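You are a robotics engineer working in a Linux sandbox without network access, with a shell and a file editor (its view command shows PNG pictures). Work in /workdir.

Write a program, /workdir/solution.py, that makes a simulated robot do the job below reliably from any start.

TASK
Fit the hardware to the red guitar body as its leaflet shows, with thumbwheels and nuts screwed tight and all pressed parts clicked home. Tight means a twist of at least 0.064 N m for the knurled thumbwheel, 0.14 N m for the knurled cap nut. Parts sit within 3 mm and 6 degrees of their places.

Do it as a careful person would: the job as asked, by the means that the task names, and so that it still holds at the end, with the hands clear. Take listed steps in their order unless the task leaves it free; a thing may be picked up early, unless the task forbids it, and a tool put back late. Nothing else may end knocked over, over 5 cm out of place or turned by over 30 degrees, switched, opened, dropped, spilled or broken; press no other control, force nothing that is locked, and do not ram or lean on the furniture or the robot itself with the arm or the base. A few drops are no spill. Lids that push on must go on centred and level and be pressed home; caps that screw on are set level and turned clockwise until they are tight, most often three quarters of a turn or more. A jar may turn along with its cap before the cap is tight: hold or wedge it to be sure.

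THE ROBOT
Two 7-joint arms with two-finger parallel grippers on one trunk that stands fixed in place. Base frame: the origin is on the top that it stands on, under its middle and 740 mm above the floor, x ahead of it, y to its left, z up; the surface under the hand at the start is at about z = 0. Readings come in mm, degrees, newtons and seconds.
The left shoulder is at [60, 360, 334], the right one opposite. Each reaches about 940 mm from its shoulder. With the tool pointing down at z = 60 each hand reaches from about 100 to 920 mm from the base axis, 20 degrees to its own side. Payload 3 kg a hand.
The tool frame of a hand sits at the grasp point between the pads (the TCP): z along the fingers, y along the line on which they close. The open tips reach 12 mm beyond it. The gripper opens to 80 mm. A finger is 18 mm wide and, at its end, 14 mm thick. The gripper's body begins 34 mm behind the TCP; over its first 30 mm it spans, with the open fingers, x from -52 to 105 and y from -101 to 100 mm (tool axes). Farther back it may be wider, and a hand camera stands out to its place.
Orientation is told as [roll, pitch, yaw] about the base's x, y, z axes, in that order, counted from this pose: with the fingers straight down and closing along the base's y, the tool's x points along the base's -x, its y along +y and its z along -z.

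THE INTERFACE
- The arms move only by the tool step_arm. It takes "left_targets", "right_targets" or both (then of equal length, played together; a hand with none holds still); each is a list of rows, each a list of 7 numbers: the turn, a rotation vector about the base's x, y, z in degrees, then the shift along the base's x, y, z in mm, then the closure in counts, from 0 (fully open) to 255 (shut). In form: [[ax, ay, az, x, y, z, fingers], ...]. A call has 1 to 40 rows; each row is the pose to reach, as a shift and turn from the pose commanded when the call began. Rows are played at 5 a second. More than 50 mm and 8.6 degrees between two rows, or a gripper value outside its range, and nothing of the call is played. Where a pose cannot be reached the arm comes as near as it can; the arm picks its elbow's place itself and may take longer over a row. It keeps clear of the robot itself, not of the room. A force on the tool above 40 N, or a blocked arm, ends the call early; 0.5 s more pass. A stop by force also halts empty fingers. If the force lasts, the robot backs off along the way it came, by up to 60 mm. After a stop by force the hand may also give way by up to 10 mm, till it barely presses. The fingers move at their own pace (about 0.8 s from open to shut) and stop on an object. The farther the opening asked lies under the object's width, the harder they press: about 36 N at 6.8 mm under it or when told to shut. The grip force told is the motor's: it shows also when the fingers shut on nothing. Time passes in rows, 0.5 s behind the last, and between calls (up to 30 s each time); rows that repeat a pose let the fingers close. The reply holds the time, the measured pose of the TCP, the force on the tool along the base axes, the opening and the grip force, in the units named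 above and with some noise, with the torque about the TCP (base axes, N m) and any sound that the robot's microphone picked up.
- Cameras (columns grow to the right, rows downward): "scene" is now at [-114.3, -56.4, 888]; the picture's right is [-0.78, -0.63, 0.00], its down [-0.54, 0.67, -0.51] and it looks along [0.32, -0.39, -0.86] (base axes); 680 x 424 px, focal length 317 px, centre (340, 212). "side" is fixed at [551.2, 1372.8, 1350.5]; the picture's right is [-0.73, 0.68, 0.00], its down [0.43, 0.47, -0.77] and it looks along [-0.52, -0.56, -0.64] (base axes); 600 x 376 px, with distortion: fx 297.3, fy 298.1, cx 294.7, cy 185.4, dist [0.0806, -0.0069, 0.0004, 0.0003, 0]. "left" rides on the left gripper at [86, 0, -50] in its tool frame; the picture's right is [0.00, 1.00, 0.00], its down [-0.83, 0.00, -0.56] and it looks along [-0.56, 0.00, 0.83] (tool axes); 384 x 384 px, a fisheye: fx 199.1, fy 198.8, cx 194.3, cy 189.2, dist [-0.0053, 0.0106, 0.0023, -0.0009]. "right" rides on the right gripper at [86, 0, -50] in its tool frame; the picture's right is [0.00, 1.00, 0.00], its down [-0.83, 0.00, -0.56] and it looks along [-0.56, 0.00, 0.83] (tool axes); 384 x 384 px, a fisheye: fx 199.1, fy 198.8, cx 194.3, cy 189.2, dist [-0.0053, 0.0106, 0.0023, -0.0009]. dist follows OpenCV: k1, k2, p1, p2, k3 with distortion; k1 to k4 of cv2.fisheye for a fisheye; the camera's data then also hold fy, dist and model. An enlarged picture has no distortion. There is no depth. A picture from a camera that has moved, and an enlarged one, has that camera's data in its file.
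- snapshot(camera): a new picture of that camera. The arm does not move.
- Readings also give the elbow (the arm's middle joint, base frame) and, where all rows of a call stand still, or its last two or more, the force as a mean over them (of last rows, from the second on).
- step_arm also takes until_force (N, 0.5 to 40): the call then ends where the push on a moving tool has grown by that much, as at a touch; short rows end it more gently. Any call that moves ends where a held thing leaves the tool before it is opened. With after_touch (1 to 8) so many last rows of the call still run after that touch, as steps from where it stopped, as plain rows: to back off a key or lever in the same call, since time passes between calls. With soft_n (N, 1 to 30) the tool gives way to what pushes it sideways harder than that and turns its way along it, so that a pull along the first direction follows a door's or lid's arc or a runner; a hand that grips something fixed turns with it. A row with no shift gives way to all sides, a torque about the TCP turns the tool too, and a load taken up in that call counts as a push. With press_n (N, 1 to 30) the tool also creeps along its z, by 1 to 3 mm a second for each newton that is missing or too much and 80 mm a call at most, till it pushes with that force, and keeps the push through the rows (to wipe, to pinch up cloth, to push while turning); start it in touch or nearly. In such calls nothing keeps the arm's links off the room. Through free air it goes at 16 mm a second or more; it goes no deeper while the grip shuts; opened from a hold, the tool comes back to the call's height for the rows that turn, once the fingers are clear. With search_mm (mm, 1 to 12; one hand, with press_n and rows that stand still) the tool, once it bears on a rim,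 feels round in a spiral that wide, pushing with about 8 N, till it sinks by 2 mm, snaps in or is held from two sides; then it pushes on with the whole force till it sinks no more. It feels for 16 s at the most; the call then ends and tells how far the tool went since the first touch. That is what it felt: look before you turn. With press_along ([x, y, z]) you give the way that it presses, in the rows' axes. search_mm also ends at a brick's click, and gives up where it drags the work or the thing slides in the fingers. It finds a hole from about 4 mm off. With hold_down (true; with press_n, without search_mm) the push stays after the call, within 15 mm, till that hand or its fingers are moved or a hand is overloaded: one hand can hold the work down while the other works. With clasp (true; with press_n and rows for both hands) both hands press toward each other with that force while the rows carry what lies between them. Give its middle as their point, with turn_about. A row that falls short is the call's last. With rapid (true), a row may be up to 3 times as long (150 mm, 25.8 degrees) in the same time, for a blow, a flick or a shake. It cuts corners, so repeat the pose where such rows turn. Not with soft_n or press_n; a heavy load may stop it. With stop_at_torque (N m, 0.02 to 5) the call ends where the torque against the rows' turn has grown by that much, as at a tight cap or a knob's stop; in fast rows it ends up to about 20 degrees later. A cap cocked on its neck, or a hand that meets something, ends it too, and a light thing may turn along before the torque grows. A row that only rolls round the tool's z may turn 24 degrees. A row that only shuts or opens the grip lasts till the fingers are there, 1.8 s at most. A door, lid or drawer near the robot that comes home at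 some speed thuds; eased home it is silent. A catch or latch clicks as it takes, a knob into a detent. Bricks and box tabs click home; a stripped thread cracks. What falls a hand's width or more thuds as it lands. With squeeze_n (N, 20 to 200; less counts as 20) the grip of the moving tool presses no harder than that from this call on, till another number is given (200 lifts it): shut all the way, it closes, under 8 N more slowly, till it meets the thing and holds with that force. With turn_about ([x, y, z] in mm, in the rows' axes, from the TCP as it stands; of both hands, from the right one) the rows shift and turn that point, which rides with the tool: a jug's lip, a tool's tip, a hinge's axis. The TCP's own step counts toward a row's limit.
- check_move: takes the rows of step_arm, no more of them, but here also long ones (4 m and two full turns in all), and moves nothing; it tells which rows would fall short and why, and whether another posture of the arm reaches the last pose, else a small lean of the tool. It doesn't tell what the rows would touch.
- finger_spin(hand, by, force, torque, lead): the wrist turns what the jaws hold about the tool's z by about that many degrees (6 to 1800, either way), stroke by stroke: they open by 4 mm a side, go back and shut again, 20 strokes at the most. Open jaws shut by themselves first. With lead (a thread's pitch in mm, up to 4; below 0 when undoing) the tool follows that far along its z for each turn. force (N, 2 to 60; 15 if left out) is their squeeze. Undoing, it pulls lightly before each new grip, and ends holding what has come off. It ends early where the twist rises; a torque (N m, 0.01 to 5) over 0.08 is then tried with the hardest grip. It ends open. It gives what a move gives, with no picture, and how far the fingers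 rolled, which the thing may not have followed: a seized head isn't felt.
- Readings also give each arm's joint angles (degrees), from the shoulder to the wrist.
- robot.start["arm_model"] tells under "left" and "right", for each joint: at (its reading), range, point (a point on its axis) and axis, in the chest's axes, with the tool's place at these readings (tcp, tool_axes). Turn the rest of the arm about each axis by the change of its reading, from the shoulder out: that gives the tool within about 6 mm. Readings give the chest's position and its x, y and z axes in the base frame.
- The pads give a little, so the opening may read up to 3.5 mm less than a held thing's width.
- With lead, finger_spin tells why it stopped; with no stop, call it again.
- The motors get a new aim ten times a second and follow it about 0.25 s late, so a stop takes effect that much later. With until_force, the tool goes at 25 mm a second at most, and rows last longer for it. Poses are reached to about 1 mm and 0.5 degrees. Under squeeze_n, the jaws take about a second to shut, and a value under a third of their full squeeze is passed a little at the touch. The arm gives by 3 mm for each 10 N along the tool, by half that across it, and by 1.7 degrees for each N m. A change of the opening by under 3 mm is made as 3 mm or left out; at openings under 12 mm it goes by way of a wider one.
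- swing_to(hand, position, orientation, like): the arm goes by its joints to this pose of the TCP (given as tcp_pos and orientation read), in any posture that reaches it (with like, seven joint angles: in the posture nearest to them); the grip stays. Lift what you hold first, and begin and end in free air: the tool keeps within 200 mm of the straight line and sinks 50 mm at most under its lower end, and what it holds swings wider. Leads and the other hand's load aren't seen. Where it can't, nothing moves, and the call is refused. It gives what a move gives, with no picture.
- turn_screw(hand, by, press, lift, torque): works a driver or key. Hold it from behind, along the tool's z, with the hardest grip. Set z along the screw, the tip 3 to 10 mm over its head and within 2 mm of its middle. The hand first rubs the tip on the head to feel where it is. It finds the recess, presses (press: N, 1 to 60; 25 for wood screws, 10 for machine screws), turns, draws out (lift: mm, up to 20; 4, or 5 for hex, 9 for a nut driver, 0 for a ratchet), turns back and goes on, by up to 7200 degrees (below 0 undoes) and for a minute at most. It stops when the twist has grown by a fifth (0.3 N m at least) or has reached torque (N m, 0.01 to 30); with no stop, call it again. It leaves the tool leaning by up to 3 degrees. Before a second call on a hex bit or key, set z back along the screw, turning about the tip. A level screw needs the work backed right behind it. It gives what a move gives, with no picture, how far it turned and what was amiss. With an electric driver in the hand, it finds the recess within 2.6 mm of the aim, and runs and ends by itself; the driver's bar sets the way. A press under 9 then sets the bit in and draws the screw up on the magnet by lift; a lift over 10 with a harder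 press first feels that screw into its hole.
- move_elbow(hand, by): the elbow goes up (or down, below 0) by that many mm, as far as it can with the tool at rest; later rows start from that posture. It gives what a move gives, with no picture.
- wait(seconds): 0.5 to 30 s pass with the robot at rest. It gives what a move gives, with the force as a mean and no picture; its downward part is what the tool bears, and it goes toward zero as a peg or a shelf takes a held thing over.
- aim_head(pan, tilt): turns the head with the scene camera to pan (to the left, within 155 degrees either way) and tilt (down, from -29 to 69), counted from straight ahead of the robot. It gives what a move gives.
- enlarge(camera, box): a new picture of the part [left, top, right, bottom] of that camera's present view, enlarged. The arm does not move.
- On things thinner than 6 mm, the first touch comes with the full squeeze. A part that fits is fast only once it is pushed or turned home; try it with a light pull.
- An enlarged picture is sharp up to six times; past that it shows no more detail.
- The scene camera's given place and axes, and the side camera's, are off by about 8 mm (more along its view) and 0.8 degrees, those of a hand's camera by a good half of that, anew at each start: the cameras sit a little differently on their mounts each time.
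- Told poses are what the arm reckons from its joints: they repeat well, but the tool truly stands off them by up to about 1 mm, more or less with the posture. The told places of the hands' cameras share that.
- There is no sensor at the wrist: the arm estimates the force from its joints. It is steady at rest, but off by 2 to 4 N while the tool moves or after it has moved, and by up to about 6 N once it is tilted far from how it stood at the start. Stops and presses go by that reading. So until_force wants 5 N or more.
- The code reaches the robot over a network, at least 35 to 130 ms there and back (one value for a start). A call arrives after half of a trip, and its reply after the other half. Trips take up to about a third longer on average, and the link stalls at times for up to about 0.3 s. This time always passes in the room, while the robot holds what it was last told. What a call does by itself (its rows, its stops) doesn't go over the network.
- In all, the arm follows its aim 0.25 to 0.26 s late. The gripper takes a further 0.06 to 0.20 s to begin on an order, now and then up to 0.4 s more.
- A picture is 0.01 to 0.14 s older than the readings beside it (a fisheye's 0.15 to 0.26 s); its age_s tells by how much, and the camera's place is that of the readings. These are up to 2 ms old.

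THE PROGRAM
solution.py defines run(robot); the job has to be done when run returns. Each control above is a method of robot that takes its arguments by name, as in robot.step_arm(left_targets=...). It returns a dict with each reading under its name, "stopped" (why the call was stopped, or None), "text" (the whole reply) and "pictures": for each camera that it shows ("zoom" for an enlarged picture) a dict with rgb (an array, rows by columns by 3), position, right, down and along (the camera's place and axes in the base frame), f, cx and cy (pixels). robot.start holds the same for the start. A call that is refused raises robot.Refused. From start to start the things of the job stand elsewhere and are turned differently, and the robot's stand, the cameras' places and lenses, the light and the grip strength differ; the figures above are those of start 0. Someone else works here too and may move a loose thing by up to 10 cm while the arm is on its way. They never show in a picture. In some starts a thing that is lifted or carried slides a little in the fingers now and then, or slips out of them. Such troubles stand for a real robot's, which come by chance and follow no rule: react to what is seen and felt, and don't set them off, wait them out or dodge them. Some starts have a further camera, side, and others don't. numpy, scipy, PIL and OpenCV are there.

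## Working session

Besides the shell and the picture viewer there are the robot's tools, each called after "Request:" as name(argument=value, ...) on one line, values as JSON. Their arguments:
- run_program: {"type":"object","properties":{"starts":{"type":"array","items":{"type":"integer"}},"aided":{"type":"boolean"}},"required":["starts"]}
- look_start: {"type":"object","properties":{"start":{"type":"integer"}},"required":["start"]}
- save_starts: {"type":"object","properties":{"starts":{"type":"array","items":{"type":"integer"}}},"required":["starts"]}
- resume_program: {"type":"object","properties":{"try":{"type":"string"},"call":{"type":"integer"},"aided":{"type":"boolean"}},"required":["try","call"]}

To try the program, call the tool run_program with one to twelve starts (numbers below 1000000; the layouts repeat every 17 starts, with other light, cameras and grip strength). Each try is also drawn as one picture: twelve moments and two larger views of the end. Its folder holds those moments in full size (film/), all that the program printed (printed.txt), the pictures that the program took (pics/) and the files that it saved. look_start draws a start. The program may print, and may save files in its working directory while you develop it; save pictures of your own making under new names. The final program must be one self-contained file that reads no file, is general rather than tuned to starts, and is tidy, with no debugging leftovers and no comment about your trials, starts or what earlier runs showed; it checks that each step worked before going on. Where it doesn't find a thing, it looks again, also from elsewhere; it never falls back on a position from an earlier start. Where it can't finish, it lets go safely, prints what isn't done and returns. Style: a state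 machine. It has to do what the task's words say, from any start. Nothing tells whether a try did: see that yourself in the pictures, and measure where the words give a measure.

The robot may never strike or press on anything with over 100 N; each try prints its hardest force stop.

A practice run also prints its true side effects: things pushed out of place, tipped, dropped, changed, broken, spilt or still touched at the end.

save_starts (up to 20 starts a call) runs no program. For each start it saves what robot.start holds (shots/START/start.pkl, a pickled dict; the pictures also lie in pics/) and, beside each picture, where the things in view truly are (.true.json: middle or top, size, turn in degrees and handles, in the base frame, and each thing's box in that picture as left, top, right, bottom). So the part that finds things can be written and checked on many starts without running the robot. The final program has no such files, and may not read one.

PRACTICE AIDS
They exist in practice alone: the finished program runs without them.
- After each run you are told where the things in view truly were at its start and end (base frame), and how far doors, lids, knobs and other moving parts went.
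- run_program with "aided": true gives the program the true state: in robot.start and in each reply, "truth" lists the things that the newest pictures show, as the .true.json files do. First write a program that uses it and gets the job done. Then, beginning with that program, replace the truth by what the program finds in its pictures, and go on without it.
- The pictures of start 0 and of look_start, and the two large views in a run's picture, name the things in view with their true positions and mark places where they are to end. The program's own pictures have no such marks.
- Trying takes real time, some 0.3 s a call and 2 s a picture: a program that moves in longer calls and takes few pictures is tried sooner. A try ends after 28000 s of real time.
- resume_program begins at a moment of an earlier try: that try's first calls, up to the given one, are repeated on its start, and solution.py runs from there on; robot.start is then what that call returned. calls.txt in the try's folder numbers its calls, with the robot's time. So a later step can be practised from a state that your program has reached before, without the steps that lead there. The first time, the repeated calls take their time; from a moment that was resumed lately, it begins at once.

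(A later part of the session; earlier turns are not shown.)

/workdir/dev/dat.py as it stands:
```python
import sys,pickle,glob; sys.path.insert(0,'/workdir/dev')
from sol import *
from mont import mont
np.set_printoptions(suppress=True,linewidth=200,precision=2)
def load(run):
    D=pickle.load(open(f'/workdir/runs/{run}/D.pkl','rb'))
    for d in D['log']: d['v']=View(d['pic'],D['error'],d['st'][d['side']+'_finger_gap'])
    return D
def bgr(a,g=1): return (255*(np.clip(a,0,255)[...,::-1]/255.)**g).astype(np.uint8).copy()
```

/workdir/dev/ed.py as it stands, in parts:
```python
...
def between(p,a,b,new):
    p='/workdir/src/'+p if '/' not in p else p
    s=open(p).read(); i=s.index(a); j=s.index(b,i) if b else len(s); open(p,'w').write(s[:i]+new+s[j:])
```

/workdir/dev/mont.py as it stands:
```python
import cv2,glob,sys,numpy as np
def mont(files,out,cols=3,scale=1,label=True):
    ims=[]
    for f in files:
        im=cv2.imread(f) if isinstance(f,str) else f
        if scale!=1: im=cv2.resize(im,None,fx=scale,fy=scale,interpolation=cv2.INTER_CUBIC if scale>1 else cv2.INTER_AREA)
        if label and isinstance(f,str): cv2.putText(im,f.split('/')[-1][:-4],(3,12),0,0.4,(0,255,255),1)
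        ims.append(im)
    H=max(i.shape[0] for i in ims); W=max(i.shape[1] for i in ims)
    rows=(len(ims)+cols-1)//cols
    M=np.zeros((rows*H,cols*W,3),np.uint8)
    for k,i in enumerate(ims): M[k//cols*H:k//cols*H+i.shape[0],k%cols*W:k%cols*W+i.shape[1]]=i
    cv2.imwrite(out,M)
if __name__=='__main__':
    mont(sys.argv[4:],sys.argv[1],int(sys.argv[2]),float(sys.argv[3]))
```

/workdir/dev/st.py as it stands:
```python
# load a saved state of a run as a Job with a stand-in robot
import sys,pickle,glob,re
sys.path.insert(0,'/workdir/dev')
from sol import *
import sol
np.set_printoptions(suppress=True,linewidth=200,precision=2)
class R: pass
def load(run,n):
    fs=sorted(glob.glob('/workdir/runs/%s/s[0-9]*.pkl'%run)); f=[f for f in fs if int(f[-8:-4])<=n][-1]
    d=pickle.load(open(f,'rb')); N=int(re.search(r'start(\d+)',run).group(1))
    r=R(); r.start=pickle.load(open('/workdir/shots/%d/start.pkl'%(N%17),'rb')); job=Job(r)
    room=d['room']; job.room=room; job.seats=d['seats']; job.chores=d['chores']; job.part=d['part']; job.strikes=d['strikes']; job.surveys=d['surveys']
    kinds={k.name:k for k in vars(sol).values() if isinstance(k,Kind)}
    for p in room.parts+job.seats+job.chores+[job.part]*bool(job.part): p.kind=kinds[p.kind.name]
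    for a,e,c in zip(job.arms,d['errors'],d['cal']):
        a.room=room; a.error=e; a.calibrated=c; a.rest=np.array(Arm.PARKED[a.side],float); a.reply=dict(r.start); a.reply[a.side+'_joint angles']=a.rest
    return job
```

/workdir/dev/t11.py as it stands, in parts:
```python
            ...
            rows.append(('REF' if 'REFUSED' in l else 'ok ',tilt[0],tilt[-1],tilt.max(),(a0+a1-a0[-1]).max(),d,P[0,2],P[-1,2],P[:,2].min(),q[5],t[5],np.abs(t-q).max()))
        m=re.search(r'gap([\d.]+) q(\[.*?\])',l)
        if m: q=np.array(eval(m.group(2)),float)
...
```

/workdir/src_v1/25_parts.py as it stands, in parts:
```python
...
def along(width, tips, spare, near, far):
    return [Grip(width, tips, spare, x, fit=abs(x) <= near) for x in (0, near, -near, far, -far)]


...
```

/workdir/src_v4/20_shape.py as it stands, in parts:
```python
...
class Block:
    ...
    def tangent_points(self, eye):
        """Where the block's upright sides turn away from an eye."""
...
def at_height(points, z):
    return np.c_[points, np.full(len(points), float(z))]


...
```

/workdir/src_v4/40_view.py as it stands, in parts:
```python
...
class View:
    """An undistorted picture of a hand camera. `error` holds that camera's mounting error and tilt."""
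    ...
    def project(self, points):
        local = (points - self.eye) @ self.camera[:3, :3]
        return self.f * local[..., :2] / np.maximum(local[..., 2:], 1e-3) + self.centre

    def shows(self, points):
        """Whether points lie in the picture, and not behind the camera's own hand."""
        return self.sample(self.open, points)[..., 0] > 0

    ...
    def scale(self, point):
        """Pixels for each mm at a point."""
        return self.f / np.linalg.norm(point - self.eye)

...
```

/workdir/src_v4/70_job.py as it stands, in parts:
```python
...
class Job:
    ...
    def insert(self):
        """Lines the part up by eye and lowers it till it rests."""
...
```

```bash
cd /workdir && for r in 204 206 207 211 215 217; do echo "== $r"; grep -n -E "slipped|SEEK|stock: found" runs/037_start$r/log.txt | cut -c1-110 | sed -E 's/^[0-9]+: +//; s/ cpu[0-9]+//' | tr '\n' ';' | cut -c1-2200; echo; done; ls runs/037_start204/pics | head -8; cat runs/037_start204/pics/$(ls runs/037_start204/pics | grep json | sed -n 50p); cat dev/tap.py dev/pfit.py
```

```text
== 204
stock: found [ 591.8 -740.3    0. ] -0;stock: found [ 193.8 -527.4    0. ] 136;stock: found [ 421.7 -277.9    0. ] -0;stock: found [ 188.7 -373.6    0. ] 99;[291 413s] SEEK battery [ 187.8 -373.8    0. ];stock: found [ 172.9 -393.3    0. ] 52;stock: found [ 172.9 -393.1    0. ] 51;[375 544s] SEEK tailpiece [ 378.7 -429.3    0. ];stock: found [ 404.  -429.6   50. ] 164;stock: found [ 403.7 -429.9   50. ] 164;stock: found [ 204.6 -337.4    0. ] 66;[1453 2623s] SEEK pickup ring [ 441.1 -265.1    0. ];stock: found [ 430.1 -236.     0. ] 9;stock: found [ 430.2 -235.5    0. ] 9;stock: found [ 355.4 -248.7    0. ] 11;[1538 2736s] SEEK pickup ring [ 379.9 -431.6    0. ];[1866 3171s] SEEK output jack [ 232.8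 -722.6    0. ];stock: found [ 210.2 -684.3    0. ] 0;[1879 3184s] SEEK output jack [ 210.2 -684.3    0. ];stock: found [ 209.2 -682.5    0. ] -0;[1934 3250s] SEEK output jack [ 190.  -756.9    0. ];stock: found [ 185.3 -756.3    0. ] 0;[1996 3314s] SEEK output jack [ 170.  -776.9    0. ];stock: found [ 167.7 -775.8    0. ] -0;[2048 3372s] SEEK output jack [ 170.  -776.9    0. ];stock: found [ 169.  -778.2    0. ] 0;

== 206
stock: found [ 304.5 -389.8    0. ] 7;stock: found [ 115.7 -473.1    0. ] 60;[181 258s] SEEK tailpiece [ 207.5 -479.5    0. ];stock: found [ 115.3 -473.2    0. ] 60;stock: found [ 115.3 -473.1    0. ] 60;stock: found [404.1 368.    0. ] 0;[347 572s] SEEK cap nut [402.1 359.7   0. ];stock: found [347.2 309.7   0. ] 0;[362 593s] SEEK cap nut [347.2 309.7   0. ];stock: found [343.9 310.7   0. ] -0;stock: found [ 114.7 -248.1    0. ] 0;[467 738s] SEEK output jack [ 256.6 -443.9    0. ];[571 899s] SEEK tailpiece [ 226. -459.    0.];stock: found [ 114.9 -473.1    0. ] 60;stock: found [ 506. -307.    0.] 0;stock: found [ 467.  -334.8    0. ] -0;stock: found [ 221.7 -303.2    0. ] -0;stock: found [ 115.2 -473.     0. ] 60;[895 1465s] SEEK bridge [ 114.9 -472.4    0. ];stock: found [ 115.6 -472.8    0. ] 60;[1035 1790s] SEEK thumbwheel [ 390.8 -422.     0. ];stock: found [ 390.3 -421.7    0. ] -0;[1056 1815s] SEEK thumbwheel [ 390.3 -422.1    0. ];stock: found [ 390.3 -421.7    0. ] -0;[1077 1841s] SEEK thumbwheel [ 390.2 -422.2    0. ];stock: found [ 390.4 -421.6    0. ] -0;[1103 1870s] SEEK thumbwheel [ 390.9 -421.7    0. ];stock: found [ 390.4 -421.7    0. ] -0;[1129 1897s] SEEK thumbwheel [ 390.9 -422.1    0. ];stock: found [ 390.4 -421.7    0. ] -0;stock: found [ 390.3 -421.7    0. ] -0;[1249 2070s] SEEK thumbwheel [ 390.5 -421.8    0. ];stock: found [ 390.4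 -421.6    0. ] -0;[1275 2100s] SEEK thumbwheel [ 390.1 -421.6    0. ];stock: found [ 390.3 -421.6    0. ] -0;stock: found [ 114.9 -473.1    0. ] 60;[1457 2520s] SEEK cap nut [270.8 112.9   0. ];stock: found [273.3 110.4   0. ] 0;[1713 3161s] SEEK cap nut [ 340.5 -225.5   66.1];stock: found [ 327.7 -249.3   50. ] -0;stock: found [ 328.1 -249.4   50. ] 0;[1779 3237s] SEEK cap nut [ 611.1 -396.     0. ];stock: found [ 615.6 -355.1    0. ] -0;[1790 3249s] SEEK cap nut [ 615.6 -355.1    0. ];stock: found [ 616.1 -354.8    0. ] 0;[1968 3512s] SEEK cap nut [269.5 154.    0. ];stock: found [267.5 153.3   0. ] 0;[2067 3654s] SEEK cap nut [354.4 137.6   0. ];stock: found [297.5 152.5   0. ] -0;[2155 3783s] SEEK cap nut [269.5 134.    0. ];stock: found [267.1 134.2   0. ] 0;[2178 3808s] SEEK cap nut [267.1 134.2   0. ];sto

== 207
stock: found [ 501. -565.    0.] -0;stock: found [ 458.  -607.4    0. ] 0;stock: found [ 437.1 -179.5    0. ] 0;stock: found [ 184.1 -397.7    0. ] -85;stock: found [ 181.3 -510.1    0. ] -92;stock: found [ 200.6 -203.2    0. ] 55;stock: found [ 342.2 -806.4    0. ] 0;[410 649s] SEEK knob [ 352.1 -748.4    0. ];stock: found [ 352.9 -722.     0. ] -0;[424 671s] SEEK knob [ 352.9 -722.     0. ];[533 826s] SEEK tailpiece [ 110.6 -696.8    0. ];stock: found [  79.4 -744.     0. ] 31;[875 1513s] SEEK cap nut [629.  -57.4   0. ];stock: found [629.9 -35.8   0. ] -0;[889 1530s] SEEK cap nut [629.9 -35.8   0. ];stock: found [630.8 -36.4   0. ] 0;[942 1604s] SEEK cap nut [630.  -56.9   0. ];stock: found [633.7 -61.6   0. ] -0;[993 1679s] SEEK cap nut [630.  -56.9   0. ];stock: found [630.8 -57.1   0. ] -0;[1195 2123s] SEEK cap nut [ 110.  -696.9    0. ];stock: found [ 107.7 -697.6    0. ] 0;[1353 2485s] SEEK cap nut [ 347.7 -496.5   66.4];stock: found [ 471. -774.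   22.] 0;[1926 3256s] SEEK pickup ring [368.5  -5.2   0. ];stock: found [363.1  16.6  14. ] 13;[2053 3413s] SEEK output jack [ 360.9 -604.8    0. ];stock: found [ 361.1 -604.7    0. ] 0;[2172 3565s] SEEK switch cap [341.5 134.   22. ];

== 211
stock: found [ 656.7 -645.6    0. ] -0;stock: found [ 196.8 -421.8    0. ] 68;stock: found [ 125.9 -619.5    0. ] 107;stock: found [ 161.6 -503.1    0. ] 74;stock: found [ 508.6 -165.2    0. ] 0;stock: found [ 165.9 -207.6    0. ] 40;stock: found [ 677.5 -762.     0. ] 0;stock: found [ 462.1 -574.3    0. ] 0;stock: found [ 327.  -581.2    0. ] 0;[567 784s] SEEK thumbwheel [ 419.7 -426.3   54.9];stock: found [ 420.9 -421.4   54.9] 0;[595 812s] SEEK thumbwheel [ 420.9 -421.4   54.9];stock: found [ 424.4 -421.2   50. ] -0;[646 872s] SEEK thumbwheel [ 184.1 -776.1    0. ];stock: found [ 182.8 -775.8    0. ] 0;[1333 2459s] SEEK battery [ 301.4 -314.9    0. ];[1444 2608s] SEEK battery [362.2 269.7   0. ];stock: found [377.  269.1   0. ] -1;[1457 2623s] SEEK battery [377.  269.1   0. ];stock: found [ 301.1 -319.1   50. ] -88;[1592 2822s] SEEK battery [ 327.8 -594.6    0. ];[1855 3150s] SEEK pickup ring [437.9   7.1   0. ];stock: found [445.9  28.7  14. ] 160;[1970 3287s] SEEK output jack [ 365.8 -643.8    0. ];stock: found [ 370.7 -670.6    0. ] -0;[1983 3300s] SEEK output jack [ 370.7 -670.6    0. ];stock: found [ 370.8 -671.2    0. ] -0;[2018 3340s] SEEK output jack [ 370.8 -671.2    0. ];

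== 215
stock: found [  99.7 -187.3    0. ] 135;stock: found [ 205.8 -252.8    0. ] -0;stock: found [ 677.5 -357.     0. ] -0;stock: found [ 676.9 -357.     0. ] -0;[310 447s] SEEK thumbwheel [ 675.2 -358.1    0. ];stock: found [ 670.5 -342.2    0. ] -0;stock: found [ 670.3 -342.5    0. ] -0;stock: found [588.2 344.4   0. ] -0;stock: found [159.4 250.7   0. ] 17;stock: found [416.9 356.7   0. ] 89;stock: found [ 311.8 -403.3    0. ] 171;stock: found [ 526.  -262.4    0. ] -0;stock: found [ 530.  -309.5    0. ] 0;stock: found [514.  -52.2   0. ] -0;stock: found [538.5 162.8   0. ] -0;stock: found [ 230.2 -483.1    0. ] 0;[1760 2923s] SEEK output jack [ 568.2 -399.4    0. ];

== 217
stock: found [ 211.  -453.6    0. ] 0;stock: found [ 188.5 -563.     0. ] -0;stock: found [ 141.6 -544.6    0. ] 55;stock: found [ 433.5 -289.3    0. ] 0;stock: found [ 442.5 -273.4    0. ] 0;stock: found [ 614.1 -731.5    0. ] -0;[737 1283s] SEEK bridge [ 110.6 -776.4    0. ];stock: found [  95.3 -802.7    0. ] 140;[756 1309s] SEEK bridge [  95.3 -802.7    0. ];stock: found [  95.6 -802.8    0. ] 140;[794 1355s] SEEK bridge [ 235.9 -720.6    0. ];stock: found [ 622.5 -781.7    7. ] -0;[996 1652s] SEEK output jack [ 620.6 -779.2    7. ];stock: found [ 639.7 -850.1    0. ] -0;stock: found [ 639.5 -850.4    0. ] -0;stock: found [ 481.5 -872.7   22. ] 0;[1515 2700s] SEEK battery [446.1 -53.5   0. ];[1616 2840s] SEEK battery [363.3 169.1   0. ];stock: found [378.  168.6   0. ] -1;[1629 2855s] SEEK battery [378.  168.6   0. ];stock: found [377.9 168.5   0. ] -1;[1652 2882s] SEEK battery [376.8 168.3   0. ];stock: found [368.5 169.1   0. ] -1;[1675 2910s] SEEK battery [368.5 169.1   0. ];stock: found [368.9 169.8   0. ] -0;[1785 3060s] SEEK battery [379.4 169.9   0. ];stock: found [357.4 177.    0. ]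 -90;[1804 3081s] SEEK battery [357.4 177.    0. ];stock: found [378.7 169.9   0. ] -1;[1821 3102s] SEEK battery [388.8 170.1   0. ];[2000 3311s] SEEK pickup ring [ 479.3 -192.2    0. ];stock: found [ 477.4 -170.2   14. ] 7;[2032 3349s] SEEK pickup ring [ 380.1 -476.     0. ];[2170 3538s] SEEK pickup ring [ 331.3 -137.7    0. ];stock: found [ 309.4 -138.3   14. ] 90;stock: found [ 308.7 -139.    14. ] 90;

000_left.json
000_left.png
000_right.json
000_right.png
000_scene.json
000_scene.png
000_side.json
000_side.png
{"position": [301.4, -331.7, 146.6], "right": [1.0, 0.0026, -0.0045], "down": [0.0047, -0.8116, 0.5842], "along": [-0.0021, -0.5842, -0.8116], "f": 352.8, "cx": 179.0, "cy": 181.2, "age_s": 0.227}# wraps the robot: logs calls, keeps every picture with the truth beside it
import pickle,time,re,numpy as np
def short(v):
    if isinstance(v,list) and v and isinstance(v[0],list): return '%dx%s'%(len(v),np.round(v[-1],1).tolist())
    return str(np.round(v,1).tolist()) if isinstance(v,(list,float)) else str(v)
class Tap:
    def __init__(s,robot,keep=True):
        s.r=robot; s.start=robot.start; s.Refused=robot.Refused; s.log=[]; s.tag=''; s.last=robot.start; s.f=open('tap.txt','w',buffering=1); s.n=0; s.keep=keep
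    def __getattr__(s,name):
        f=getattr(s.r,name)
        def call(**k):
            a=' '.join('%s=%s'%(x.replace('_targets',''),short(y)) for x,y in k.items() if x not in('position','orientation','hand'))
            side=k.get('hand') or k.get('camera') or ('left' if 'left_targets' in k else 'right')
            try: r=f(**k)
            except s.r.Refused as e: s.f.write('   REFUSED %s %s: %s\n'%(name,a,e)); raise
            s.n+=1
            if 'clock' in r and 'right_tcp_pos' in r:
                s.last=r; txt=' / '.join(l for l in r['text'].split('\n') if not re.match(r'(left|right)[_ ]|chest|clock|head pan|stops so far',l))
                s.f.write('%d %.0fs %s %s -> %s F%s gap%s q%s %s\n'%(s.n,r['clock'],name,a,r[side+'_tcp_pos'],r[side+'_ft_force'],r[side+'_finger_gap'],np.round(r[side+'_joint angles']).astype(int).tolist(),re.sub(r'; the commanded.*| \((right|left) hand\)','',txt)[:240]))
            else: s.f.write('%d %s %s %s\n'%(s.n,name,a,r['text'][:300].replace('\n',' / ') if name=='check_move' else ''))
            if name in('enlarge','snapshot') and s.keep:
                s.log.append(dict(tag=s.tag,side=k['camera'],pic=list(r['pictures'].values())[0],truth=r.get('truth'),st={a:b for a,b in s.last.items() if a not in('pictures','arm_model','truth')}))
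            return r
        return call
    def save(s,**extra): pickle.dump(dict(log=s.log,**extra),open('D.pkl','wb'))
# parametric multi-view fit of shapes, for modelling
from dat import *
def logim(v): return cv2.GaussianBlur(np.log(v.rgb.astype(np.float32)+12),(0,0),1.0)
def pfit(views,make,p0,reaches=(1.5,1,.6,.4),fixed=(),sig=3):
    names=[k for k in p0 if k not in fixed]; p=dict(p0); I=[logim(v) for v in views]
    x=np.r_[[p[k] for k in names],np.zeros(2*len(views))].astype(float); x0=x.copy(); N=len(names); sig=np.r_[[sig]*N,[.15]*(2*len(views))]; cams=[v.camera.copy() for v in views]
    def shape(x):
        for i,v in enumerate(views): v.camera=pose(*x[N+2*i:N+2*i+2])@cams[i]; v.eye=v.camera[:3,3]
        q=dict(p,**dict(zip(names,x))); return make(type('P',(),q)),pose(q.get('x',0),q.get('y',0),q.get('z',0),yaw=q.get('yaw',0))
    for reach in reaches:
        S,T=shape(x); obs=[]
        for v,im in zip(views,I):
            P,t=S.edges(carry(inverse(T),v.eye)); W=carry(T,P); px,n,g=v.find_edges(im,W,t@T[:3,:3].T,reach); ok=g>.05
            obs.append((px[ok],n[ok],np.minimum(g[ok]/.25,1)**.5,W[ok]))
        def pts(x):
            S,T=shape(x); out=[]
            for b in S.blocks+S.marks: out.append(b)
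            return S,T
        # each edge point is tied to its block through that block's signed distance
        S,T=shape(x); B=S.blocks+S.marks; ties=[]
        for px,n,w,W in obs:
            L=carry(inverse(T),W); d=np.array([abs(b.distance(L))+np.maximum(0,np.maximum(b.foot-L[:,2],L[:,2]-b.top)) for b in B]); k=d.argmin(0)
            c=np.array([[b.x,b.y,b.foot] for b in B])[k]; s=np.array([[b.length/2,b.width/2,max(b.top-b.foot,1e-6)] for b in B])[k]
            ties.append((k,(L-c)/s))
        def res(x):
            S,T=shape(x); B=S.blocks+S.marks; C=np.array([[b.x,b.y,b.foot] for b in B]); Z=np.array([[b.length/2,b.width/2,max(b.top-b.foot,1e-6)] for b in B]); out=[]
            for v,(px,n,w,W),(k,u) in zip(views,obs,ties):
                out.append(dot(v.project(carry(T,C[k]+u*Z[k]))-px,n)*w)
            return np.r_[np.concatenate(out),(x-x0)/sig]
        r=least_squares(res,x,loss='cauchy',f_scale=.6,max_nfev=15); x=r.x
    S,T=shape(x); print({k:round(float(v),2) for k,v in zip(names,x)},'res',round(np.median(abs(r.fun)),2),'off',abs(x[N:]).max().round(2))
    return S,T
def draw(v,S,T,k=1):
    im=cv2.resize(bgr(v.rgb,.75),None,fx=k,fy=k,interpolation=cv2.INTER_CUBIC); P,_=S.edges(carry(inverse(T),v.eye))
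    for u in np.round((v.project(carry(T,P))+.5)*k-.5).astype(int):
        if 0<=u[0]<im.shape[1]-1 and 0<=u[1]<im.shape[0]-1: im[u[1]:u[1]+2,u[0]:u[0]+2]=(255,0,255)
    return im
```

```bash
cd /workdir && ls runs/037_start204/pics | tail -4; tail -5 runs/037_start204/calls.txt | cut -c1-200; grep -c enlarge runs/037_start204/tap.txt; ls runs/037_start204/pics | grep -c zoom.png; ls runs/037_start204/pics | sed -n 9,14p; python3 -c "
import cv2;print(cv2.imread('runs/037_start204/pics/'+sorted(__import__('os').listdir('runs/037_start204/pics'))[-1]).shape)"; cat dev/dat.py; cat shots/3/pics/000_scene.true.json | head -c 1200; ls runs/037_start204 | grep -v -E '^(o|s)[0-9]'
```

```text
955_zoom.json
955_zoom.png
956_zoom.json
956_zoom.png
2387 3759.1 s step_arm
2388 3761.0 s swing_to
2389 3763.0 s swing_to
2390 3765.8 s swing_to
2391 3766.8 s wait
367
367
011_zoom.json
011_zoom.png
015_zoom.json
015_zoom.png
018_zoom.json
018_zoom.png
(384, 384, 3)
import sys,pickle,glob; sys.path.insert(0,'/workdir/dev')
from sol import *
from mont import mont
np.set_printoptions(suppress=True,linewidth=200,precision=2)
def load(run):
    D=pickle.load(open(f'/workdir/runs/{run}/D.pkl','rb'))
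    for d in D['log']: d['v']=View(d['pic'],D['error'],d['st'][d['side']+'_finger_gap'])
    return D
def bgr(a,g=1): return (255*(np.clip(a,0,255)[...,::-1]/255.)**g).astype(np.uint8).copy()
{"time_s": 0.0, "things": [{"name": "gold pickup", "centre": [246.0, 20.0, 10.0], "size": [38.0, 70.0, 20.0], "yaw": -166.0, "tilt": 0, "foot_top_z": [0.0, 21.0], "box": [139, 249, 152, 260]}, {"name": "black pickup", "centre": [201.0, -203.0, 10.0], "size": [38.0, 70.0, 20.0], "yaw": -35.0, "tilt": 0, "foot_top_z": [0.0, 21.0], "box": [145, 231, 159, 240]}, {"name": "preamp battery", "centre": [184.0, -397.0, 9.0], "size": [48.0, 26.0, 17.0], "yaw": -84.0, "tilt": 0, "foot_top_z": [0.0, 17.0], "box": [149, 219, 156, 225]}, {"name": "guitar bridge", "centre": [266.0, -704.0, 8.0], "size": [15.0, 88.0, 15.0], "yaw": -83.0, "tilt": 0, "foot_top_z": [0.0, 15.0], "box": [125, 204, 141, 207]}, {"name": "gold tailpiece", "centre": [156.0, -602.0, 7.0], "size": [19.0, 102.0, 13.0], "yaw": -12.0, "tilt": 0, "foot_top_z": [0.0, 13.0], "box": [152, 205, 158, 213]}, {"name": "cream pickup ring", "centre": [363.0, 16.0, 18.0], "size": [48.0, 92.0, 7.0], "yaw": -77.0, "tilt": 0, "foot_top_z": [14.0, 21.0], "box": [105, 252, 129, 262]}, {"name": "cream pickup ring", "centre": [382.0, -66.0, 18.0], "size": [48.0, 92.0, 7.0], "yaw": -77.0, "tilt": 0, "foot_top_z": [14.0, 21.0], "box": [100, 246, 1calls.txt
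film
film.png
log.txt
pics
printed.txt
solution.py
tap.txt
```

```bash
cd /workdir && cat > dev/zv.py <<'E'
# zoom pictures of a run as Views, by call number
import sys,glob,json,re,pickle,functools
sys.path.insert(0,'/workdir/dev')
from st import *
from mont import mont
from pfit import draw
from dat import bgr
@functools.cache
def index(run):
    fs=sorted(glob.glob('/workdir/runs/%s/pics/*_zoom.png'%run),key=lambda f:int(f.split('/')[-1].split('_')[0])); out={}; gap=80; tag=''; k=0
    for l in open('/workdir/runs/%s/tap.txt'%run):
        if l.startswith('=='): tag=l[3:].strip()
        m=re.search(r' gap([\d.]+)',l)
        if m: gap=float(m.group(1))
        if re.match(r'\d+ enlarge',l) and k<len(fs): out[int(l.split()[0])]=(fs[k],gap,tag,'left' if 'camera=left' in l else 'right'); k+=1
    return out
@functools.cache
def errors(run):
    d=pickle.load(open(sorted(glob.glob('/workdir/runs/%s/s[0-9]*.pkl'%run))[-1],'rb')); return dict(zip(('right','left'),d['errors']))
def zoom(run,n):
    f,gap,tag,side=index(run)[n]; p=json.load(open(f[:-4]+'.json')); p['rgb']=cv2.imread(f)[...,::-1].copy()
    v=View(p,errors(run)[side],gap); v.n,v.tag=n,tag; return v
def zooms(run,a,b): return [zoom(run,n) for n in index(run) if a<=n<=b]
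def crop(v,pt,half=35,size=200,text=''):
    c=v.project(np.array(pt,float)); s=size/2/(half*v.scale(np.array(pt,float)))
    M=np.float32([[s,0,size/2-s*c[0]],[0,s,size/2-s*c[1]]]); im=cv2.warpAffine(bgr(v.rgb,.75),M,(size,size),flags=cv2.INTER_CUBIC)
    cv2.putText(im,'%s %d %s %.1fpx'%(text,v.n,v.tag[:4],v.scale(np.array(pt,float))),(2,10),0,.35,(0,255,255),1); return im
E
cat > dev/t30.py <<'E'
from zv import *
cases=[('204',1866,1935,(210,-684,10)),('206',1779,1800,(616,-355,7)),('207',410,440,(353,-722,7)),('207',875,900,(630,-36,7)),('207',533,560,(79,-744,7)),('211',1970,2000,(371,-671,10)),('217',737,770,(95,-803,7)),('217',1616,1640,(378,169,10))]
ims=[]
for r,a,b,pt in cases:
    vs=[v for v in zooms('037_start'+r,a,b) if v.shows(np.array([pt],float))[0]][:6]
    ims+=[crop(v,pt,35 if r not in('207x',) and a not in(533,737) else 70,text=r) for v in vs]+[np.zeros((200,200,3),np.uint8)]*(6-len(vs))
mont(ims,'pics/f1.png',6)
E
cd dev && python3 t30.py 2>&1 | tail -3; ls pics/f1.png ../pics/f1.png
```

```text
ls: cannot access 'pics/f1.png': No such file or directory
ls: cannot access '../pics/f1.png': No such file or directory
```

```bash
cd /workdir && python3 dev/t30.py 2>&1 | tail -3; ls pics/f1.png
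```

```text
pics/f1.png
```

View /workdir/pics/f1.png

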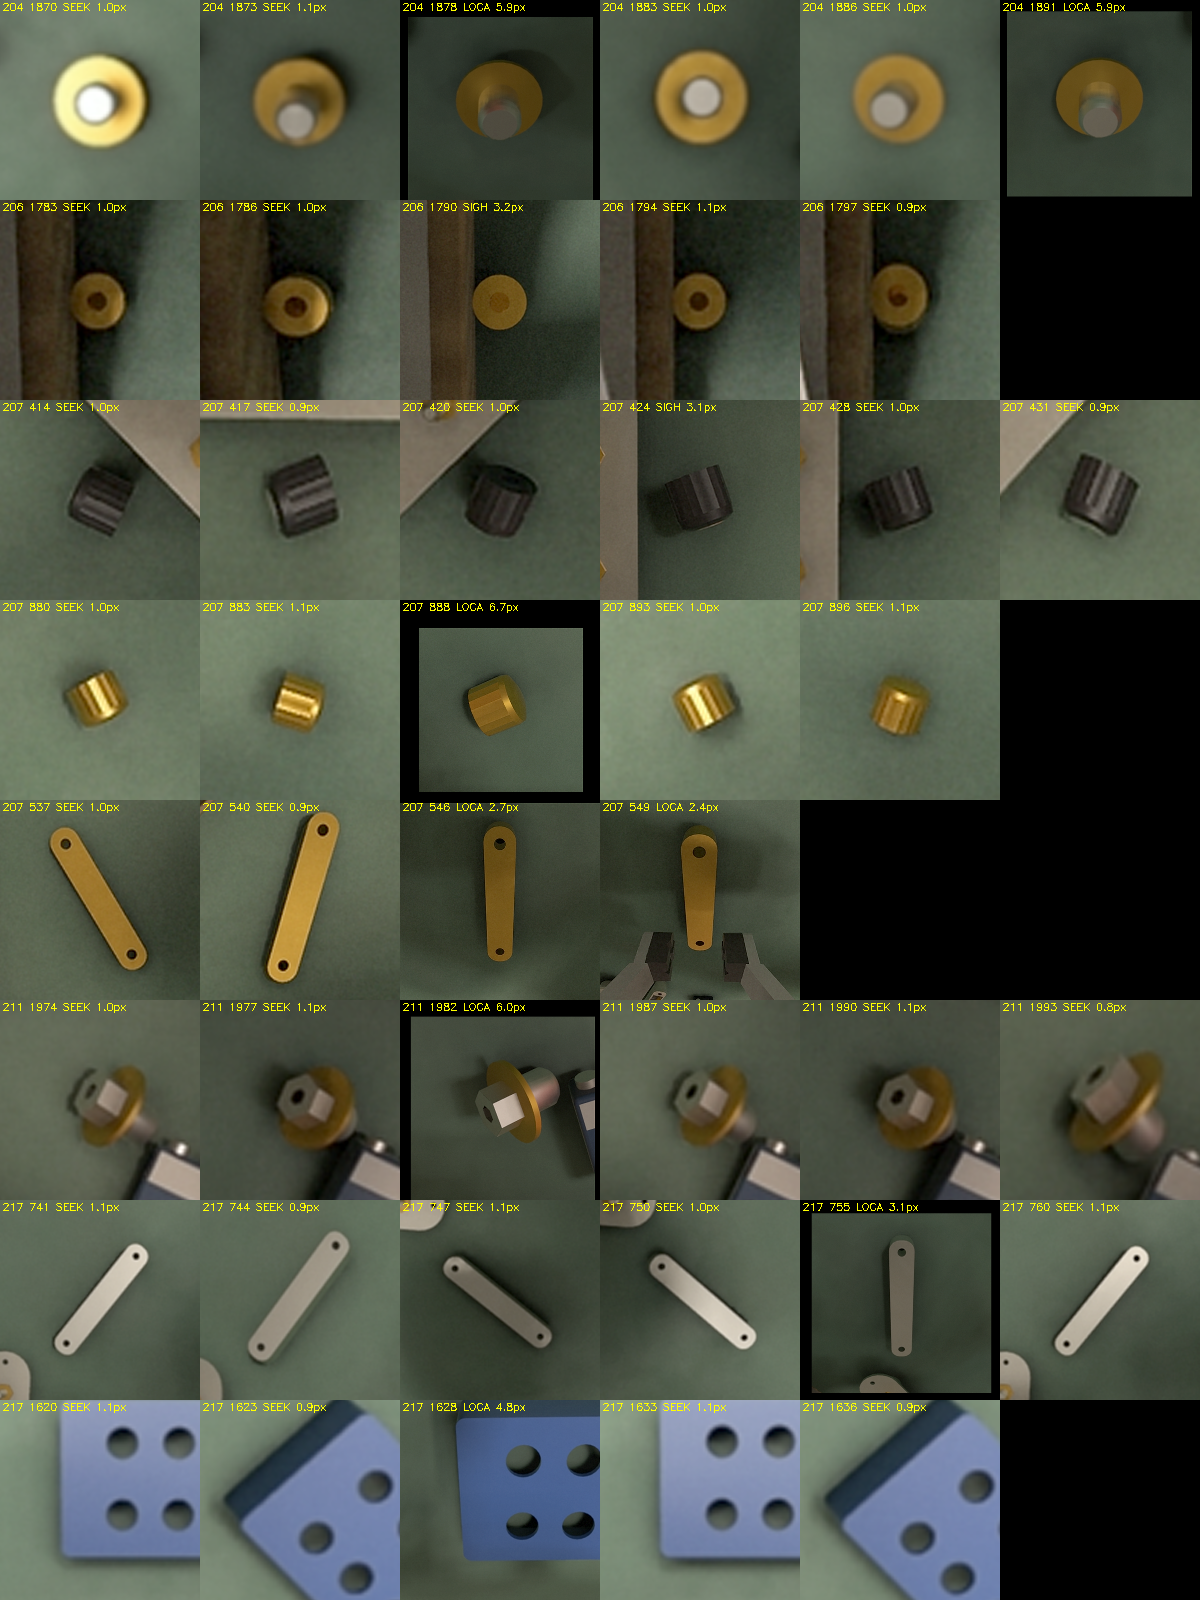

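```bash
cd /workdir && cat dev/ed.py
cat > /tmp/e1.py <<'E'
import sys; sys.path.insert(0,'/workdir/dev')
from ed import *
f='20_shape'
between(f,'''            along = at_height(normals[:, ::-1] * (-1, 1), 0)
            points.append(at_height(rim, block.top))''','''        points, tangents = np.vstack(points), np.vstack(tangents)
        hidden''','''            along, facing = at_height(normals[:, ::-1] * (-1, 1), 0), dot(eye[:2] - rim, normals) > 0
            for z in {block.foot, block.top}:
                in_view = facing | (z == block.top < eye[2]) | (z == block.foot > eye[2])
                points.append(at_height(rim[in_view], z))
                tangents.append(along[in_view])
            for spot in block.tangent_points(eye) if block.top - block.foot > 3 else ():
                points.append(np.array([(*spot, z) for z in np.arange(block.foot + 1, block.top - 0.9, 1.2)]))
                tangents.append(np.tile(UP, (len(points[-1]), 1)))
''')
E
python3 /tmp/e1.py; sed -n 112,135p src/20_shape.py
```

```text
def sub(p,old,new):
    p='/workdir/src/'+p if '/' not in p else p
    s=open(p).read(); assert s.count(old)==1,(p,old,s.count(old)); open(p,'w').write(s.replace(old,new))
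def between(p,a,b,new):
    p='/workdir/src/'+p if '/' not in p else p
    s=open(p).read(); i=s.index(a); j=s.index(b,i) if b else len(s); open(p,'w').write(s[:i]+new+s[j:])

    def hides(self, points, eye):
        rays = points[:, None] + np.geomspace(0.6, 90, 30)[:, None] * unit(eye - points)[:, None]
        return np.any([block.holds(rays).any(1) for block in self.blocks] or [np.zeros(len(points))], 0)

    def edges(self, eye):
        """Points and tangents of the edges that an eye sees, all in the shape's own frame."""
        points, tangents = [], []
        for block, rim, normals in self.outlines:
            along = at_height(normals[:, ::-1] * (-1, 1), 0)
            points.append(at_height(rim, block.top))
            tangents.append(along)
            if block.top > block.foot:
                facing = dot(eye[:2] - rim, normals) > 0
                points.append(at_height(rim[facing], block.foot))
                tangents.append(along[facing])
                if block.corner > 3 and block.top - block.foot > 3:
                    for spot in block.tangent_points(eye):
                        points.append(np.array([(*spot, z) for z in np.arange(block.foot + 1, block.top - 0.9, 1.2)]))
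                        tangents.append(np.tile(UP, (len(points[-1]), 1)))
        points, tangents = np.vstack(points), np.vstack(tangents)
        hidden = self.hides(points, eye)
        return points[~hidden], tangents[~hidden]
Traceback (most recent call last):
  File "/tmp/e1.py", line 4, in <module>
    between(f,'''            along = at_height(normals[:, ::-1] * (-1, 1), 0)
    ~~~~~~~^^^^^^^^^^^^^^^^^^^^^^^^^^^^^^^^^^^^^^^^^^^^^^^^^^^^^^^^^^^^^^^^^^
  File "/workdir/dev/ed.py", line 6, in between
    s=open(p).read(); i=s.index(a); j=s.index(b,i) if b else len(s); open(p,'w').write(s[:i]+new+s[j:])
      ~~~~^^^
FileNotFoundError: [Errno 2] No such file or directory: '/workdir/src/20_shape'
```

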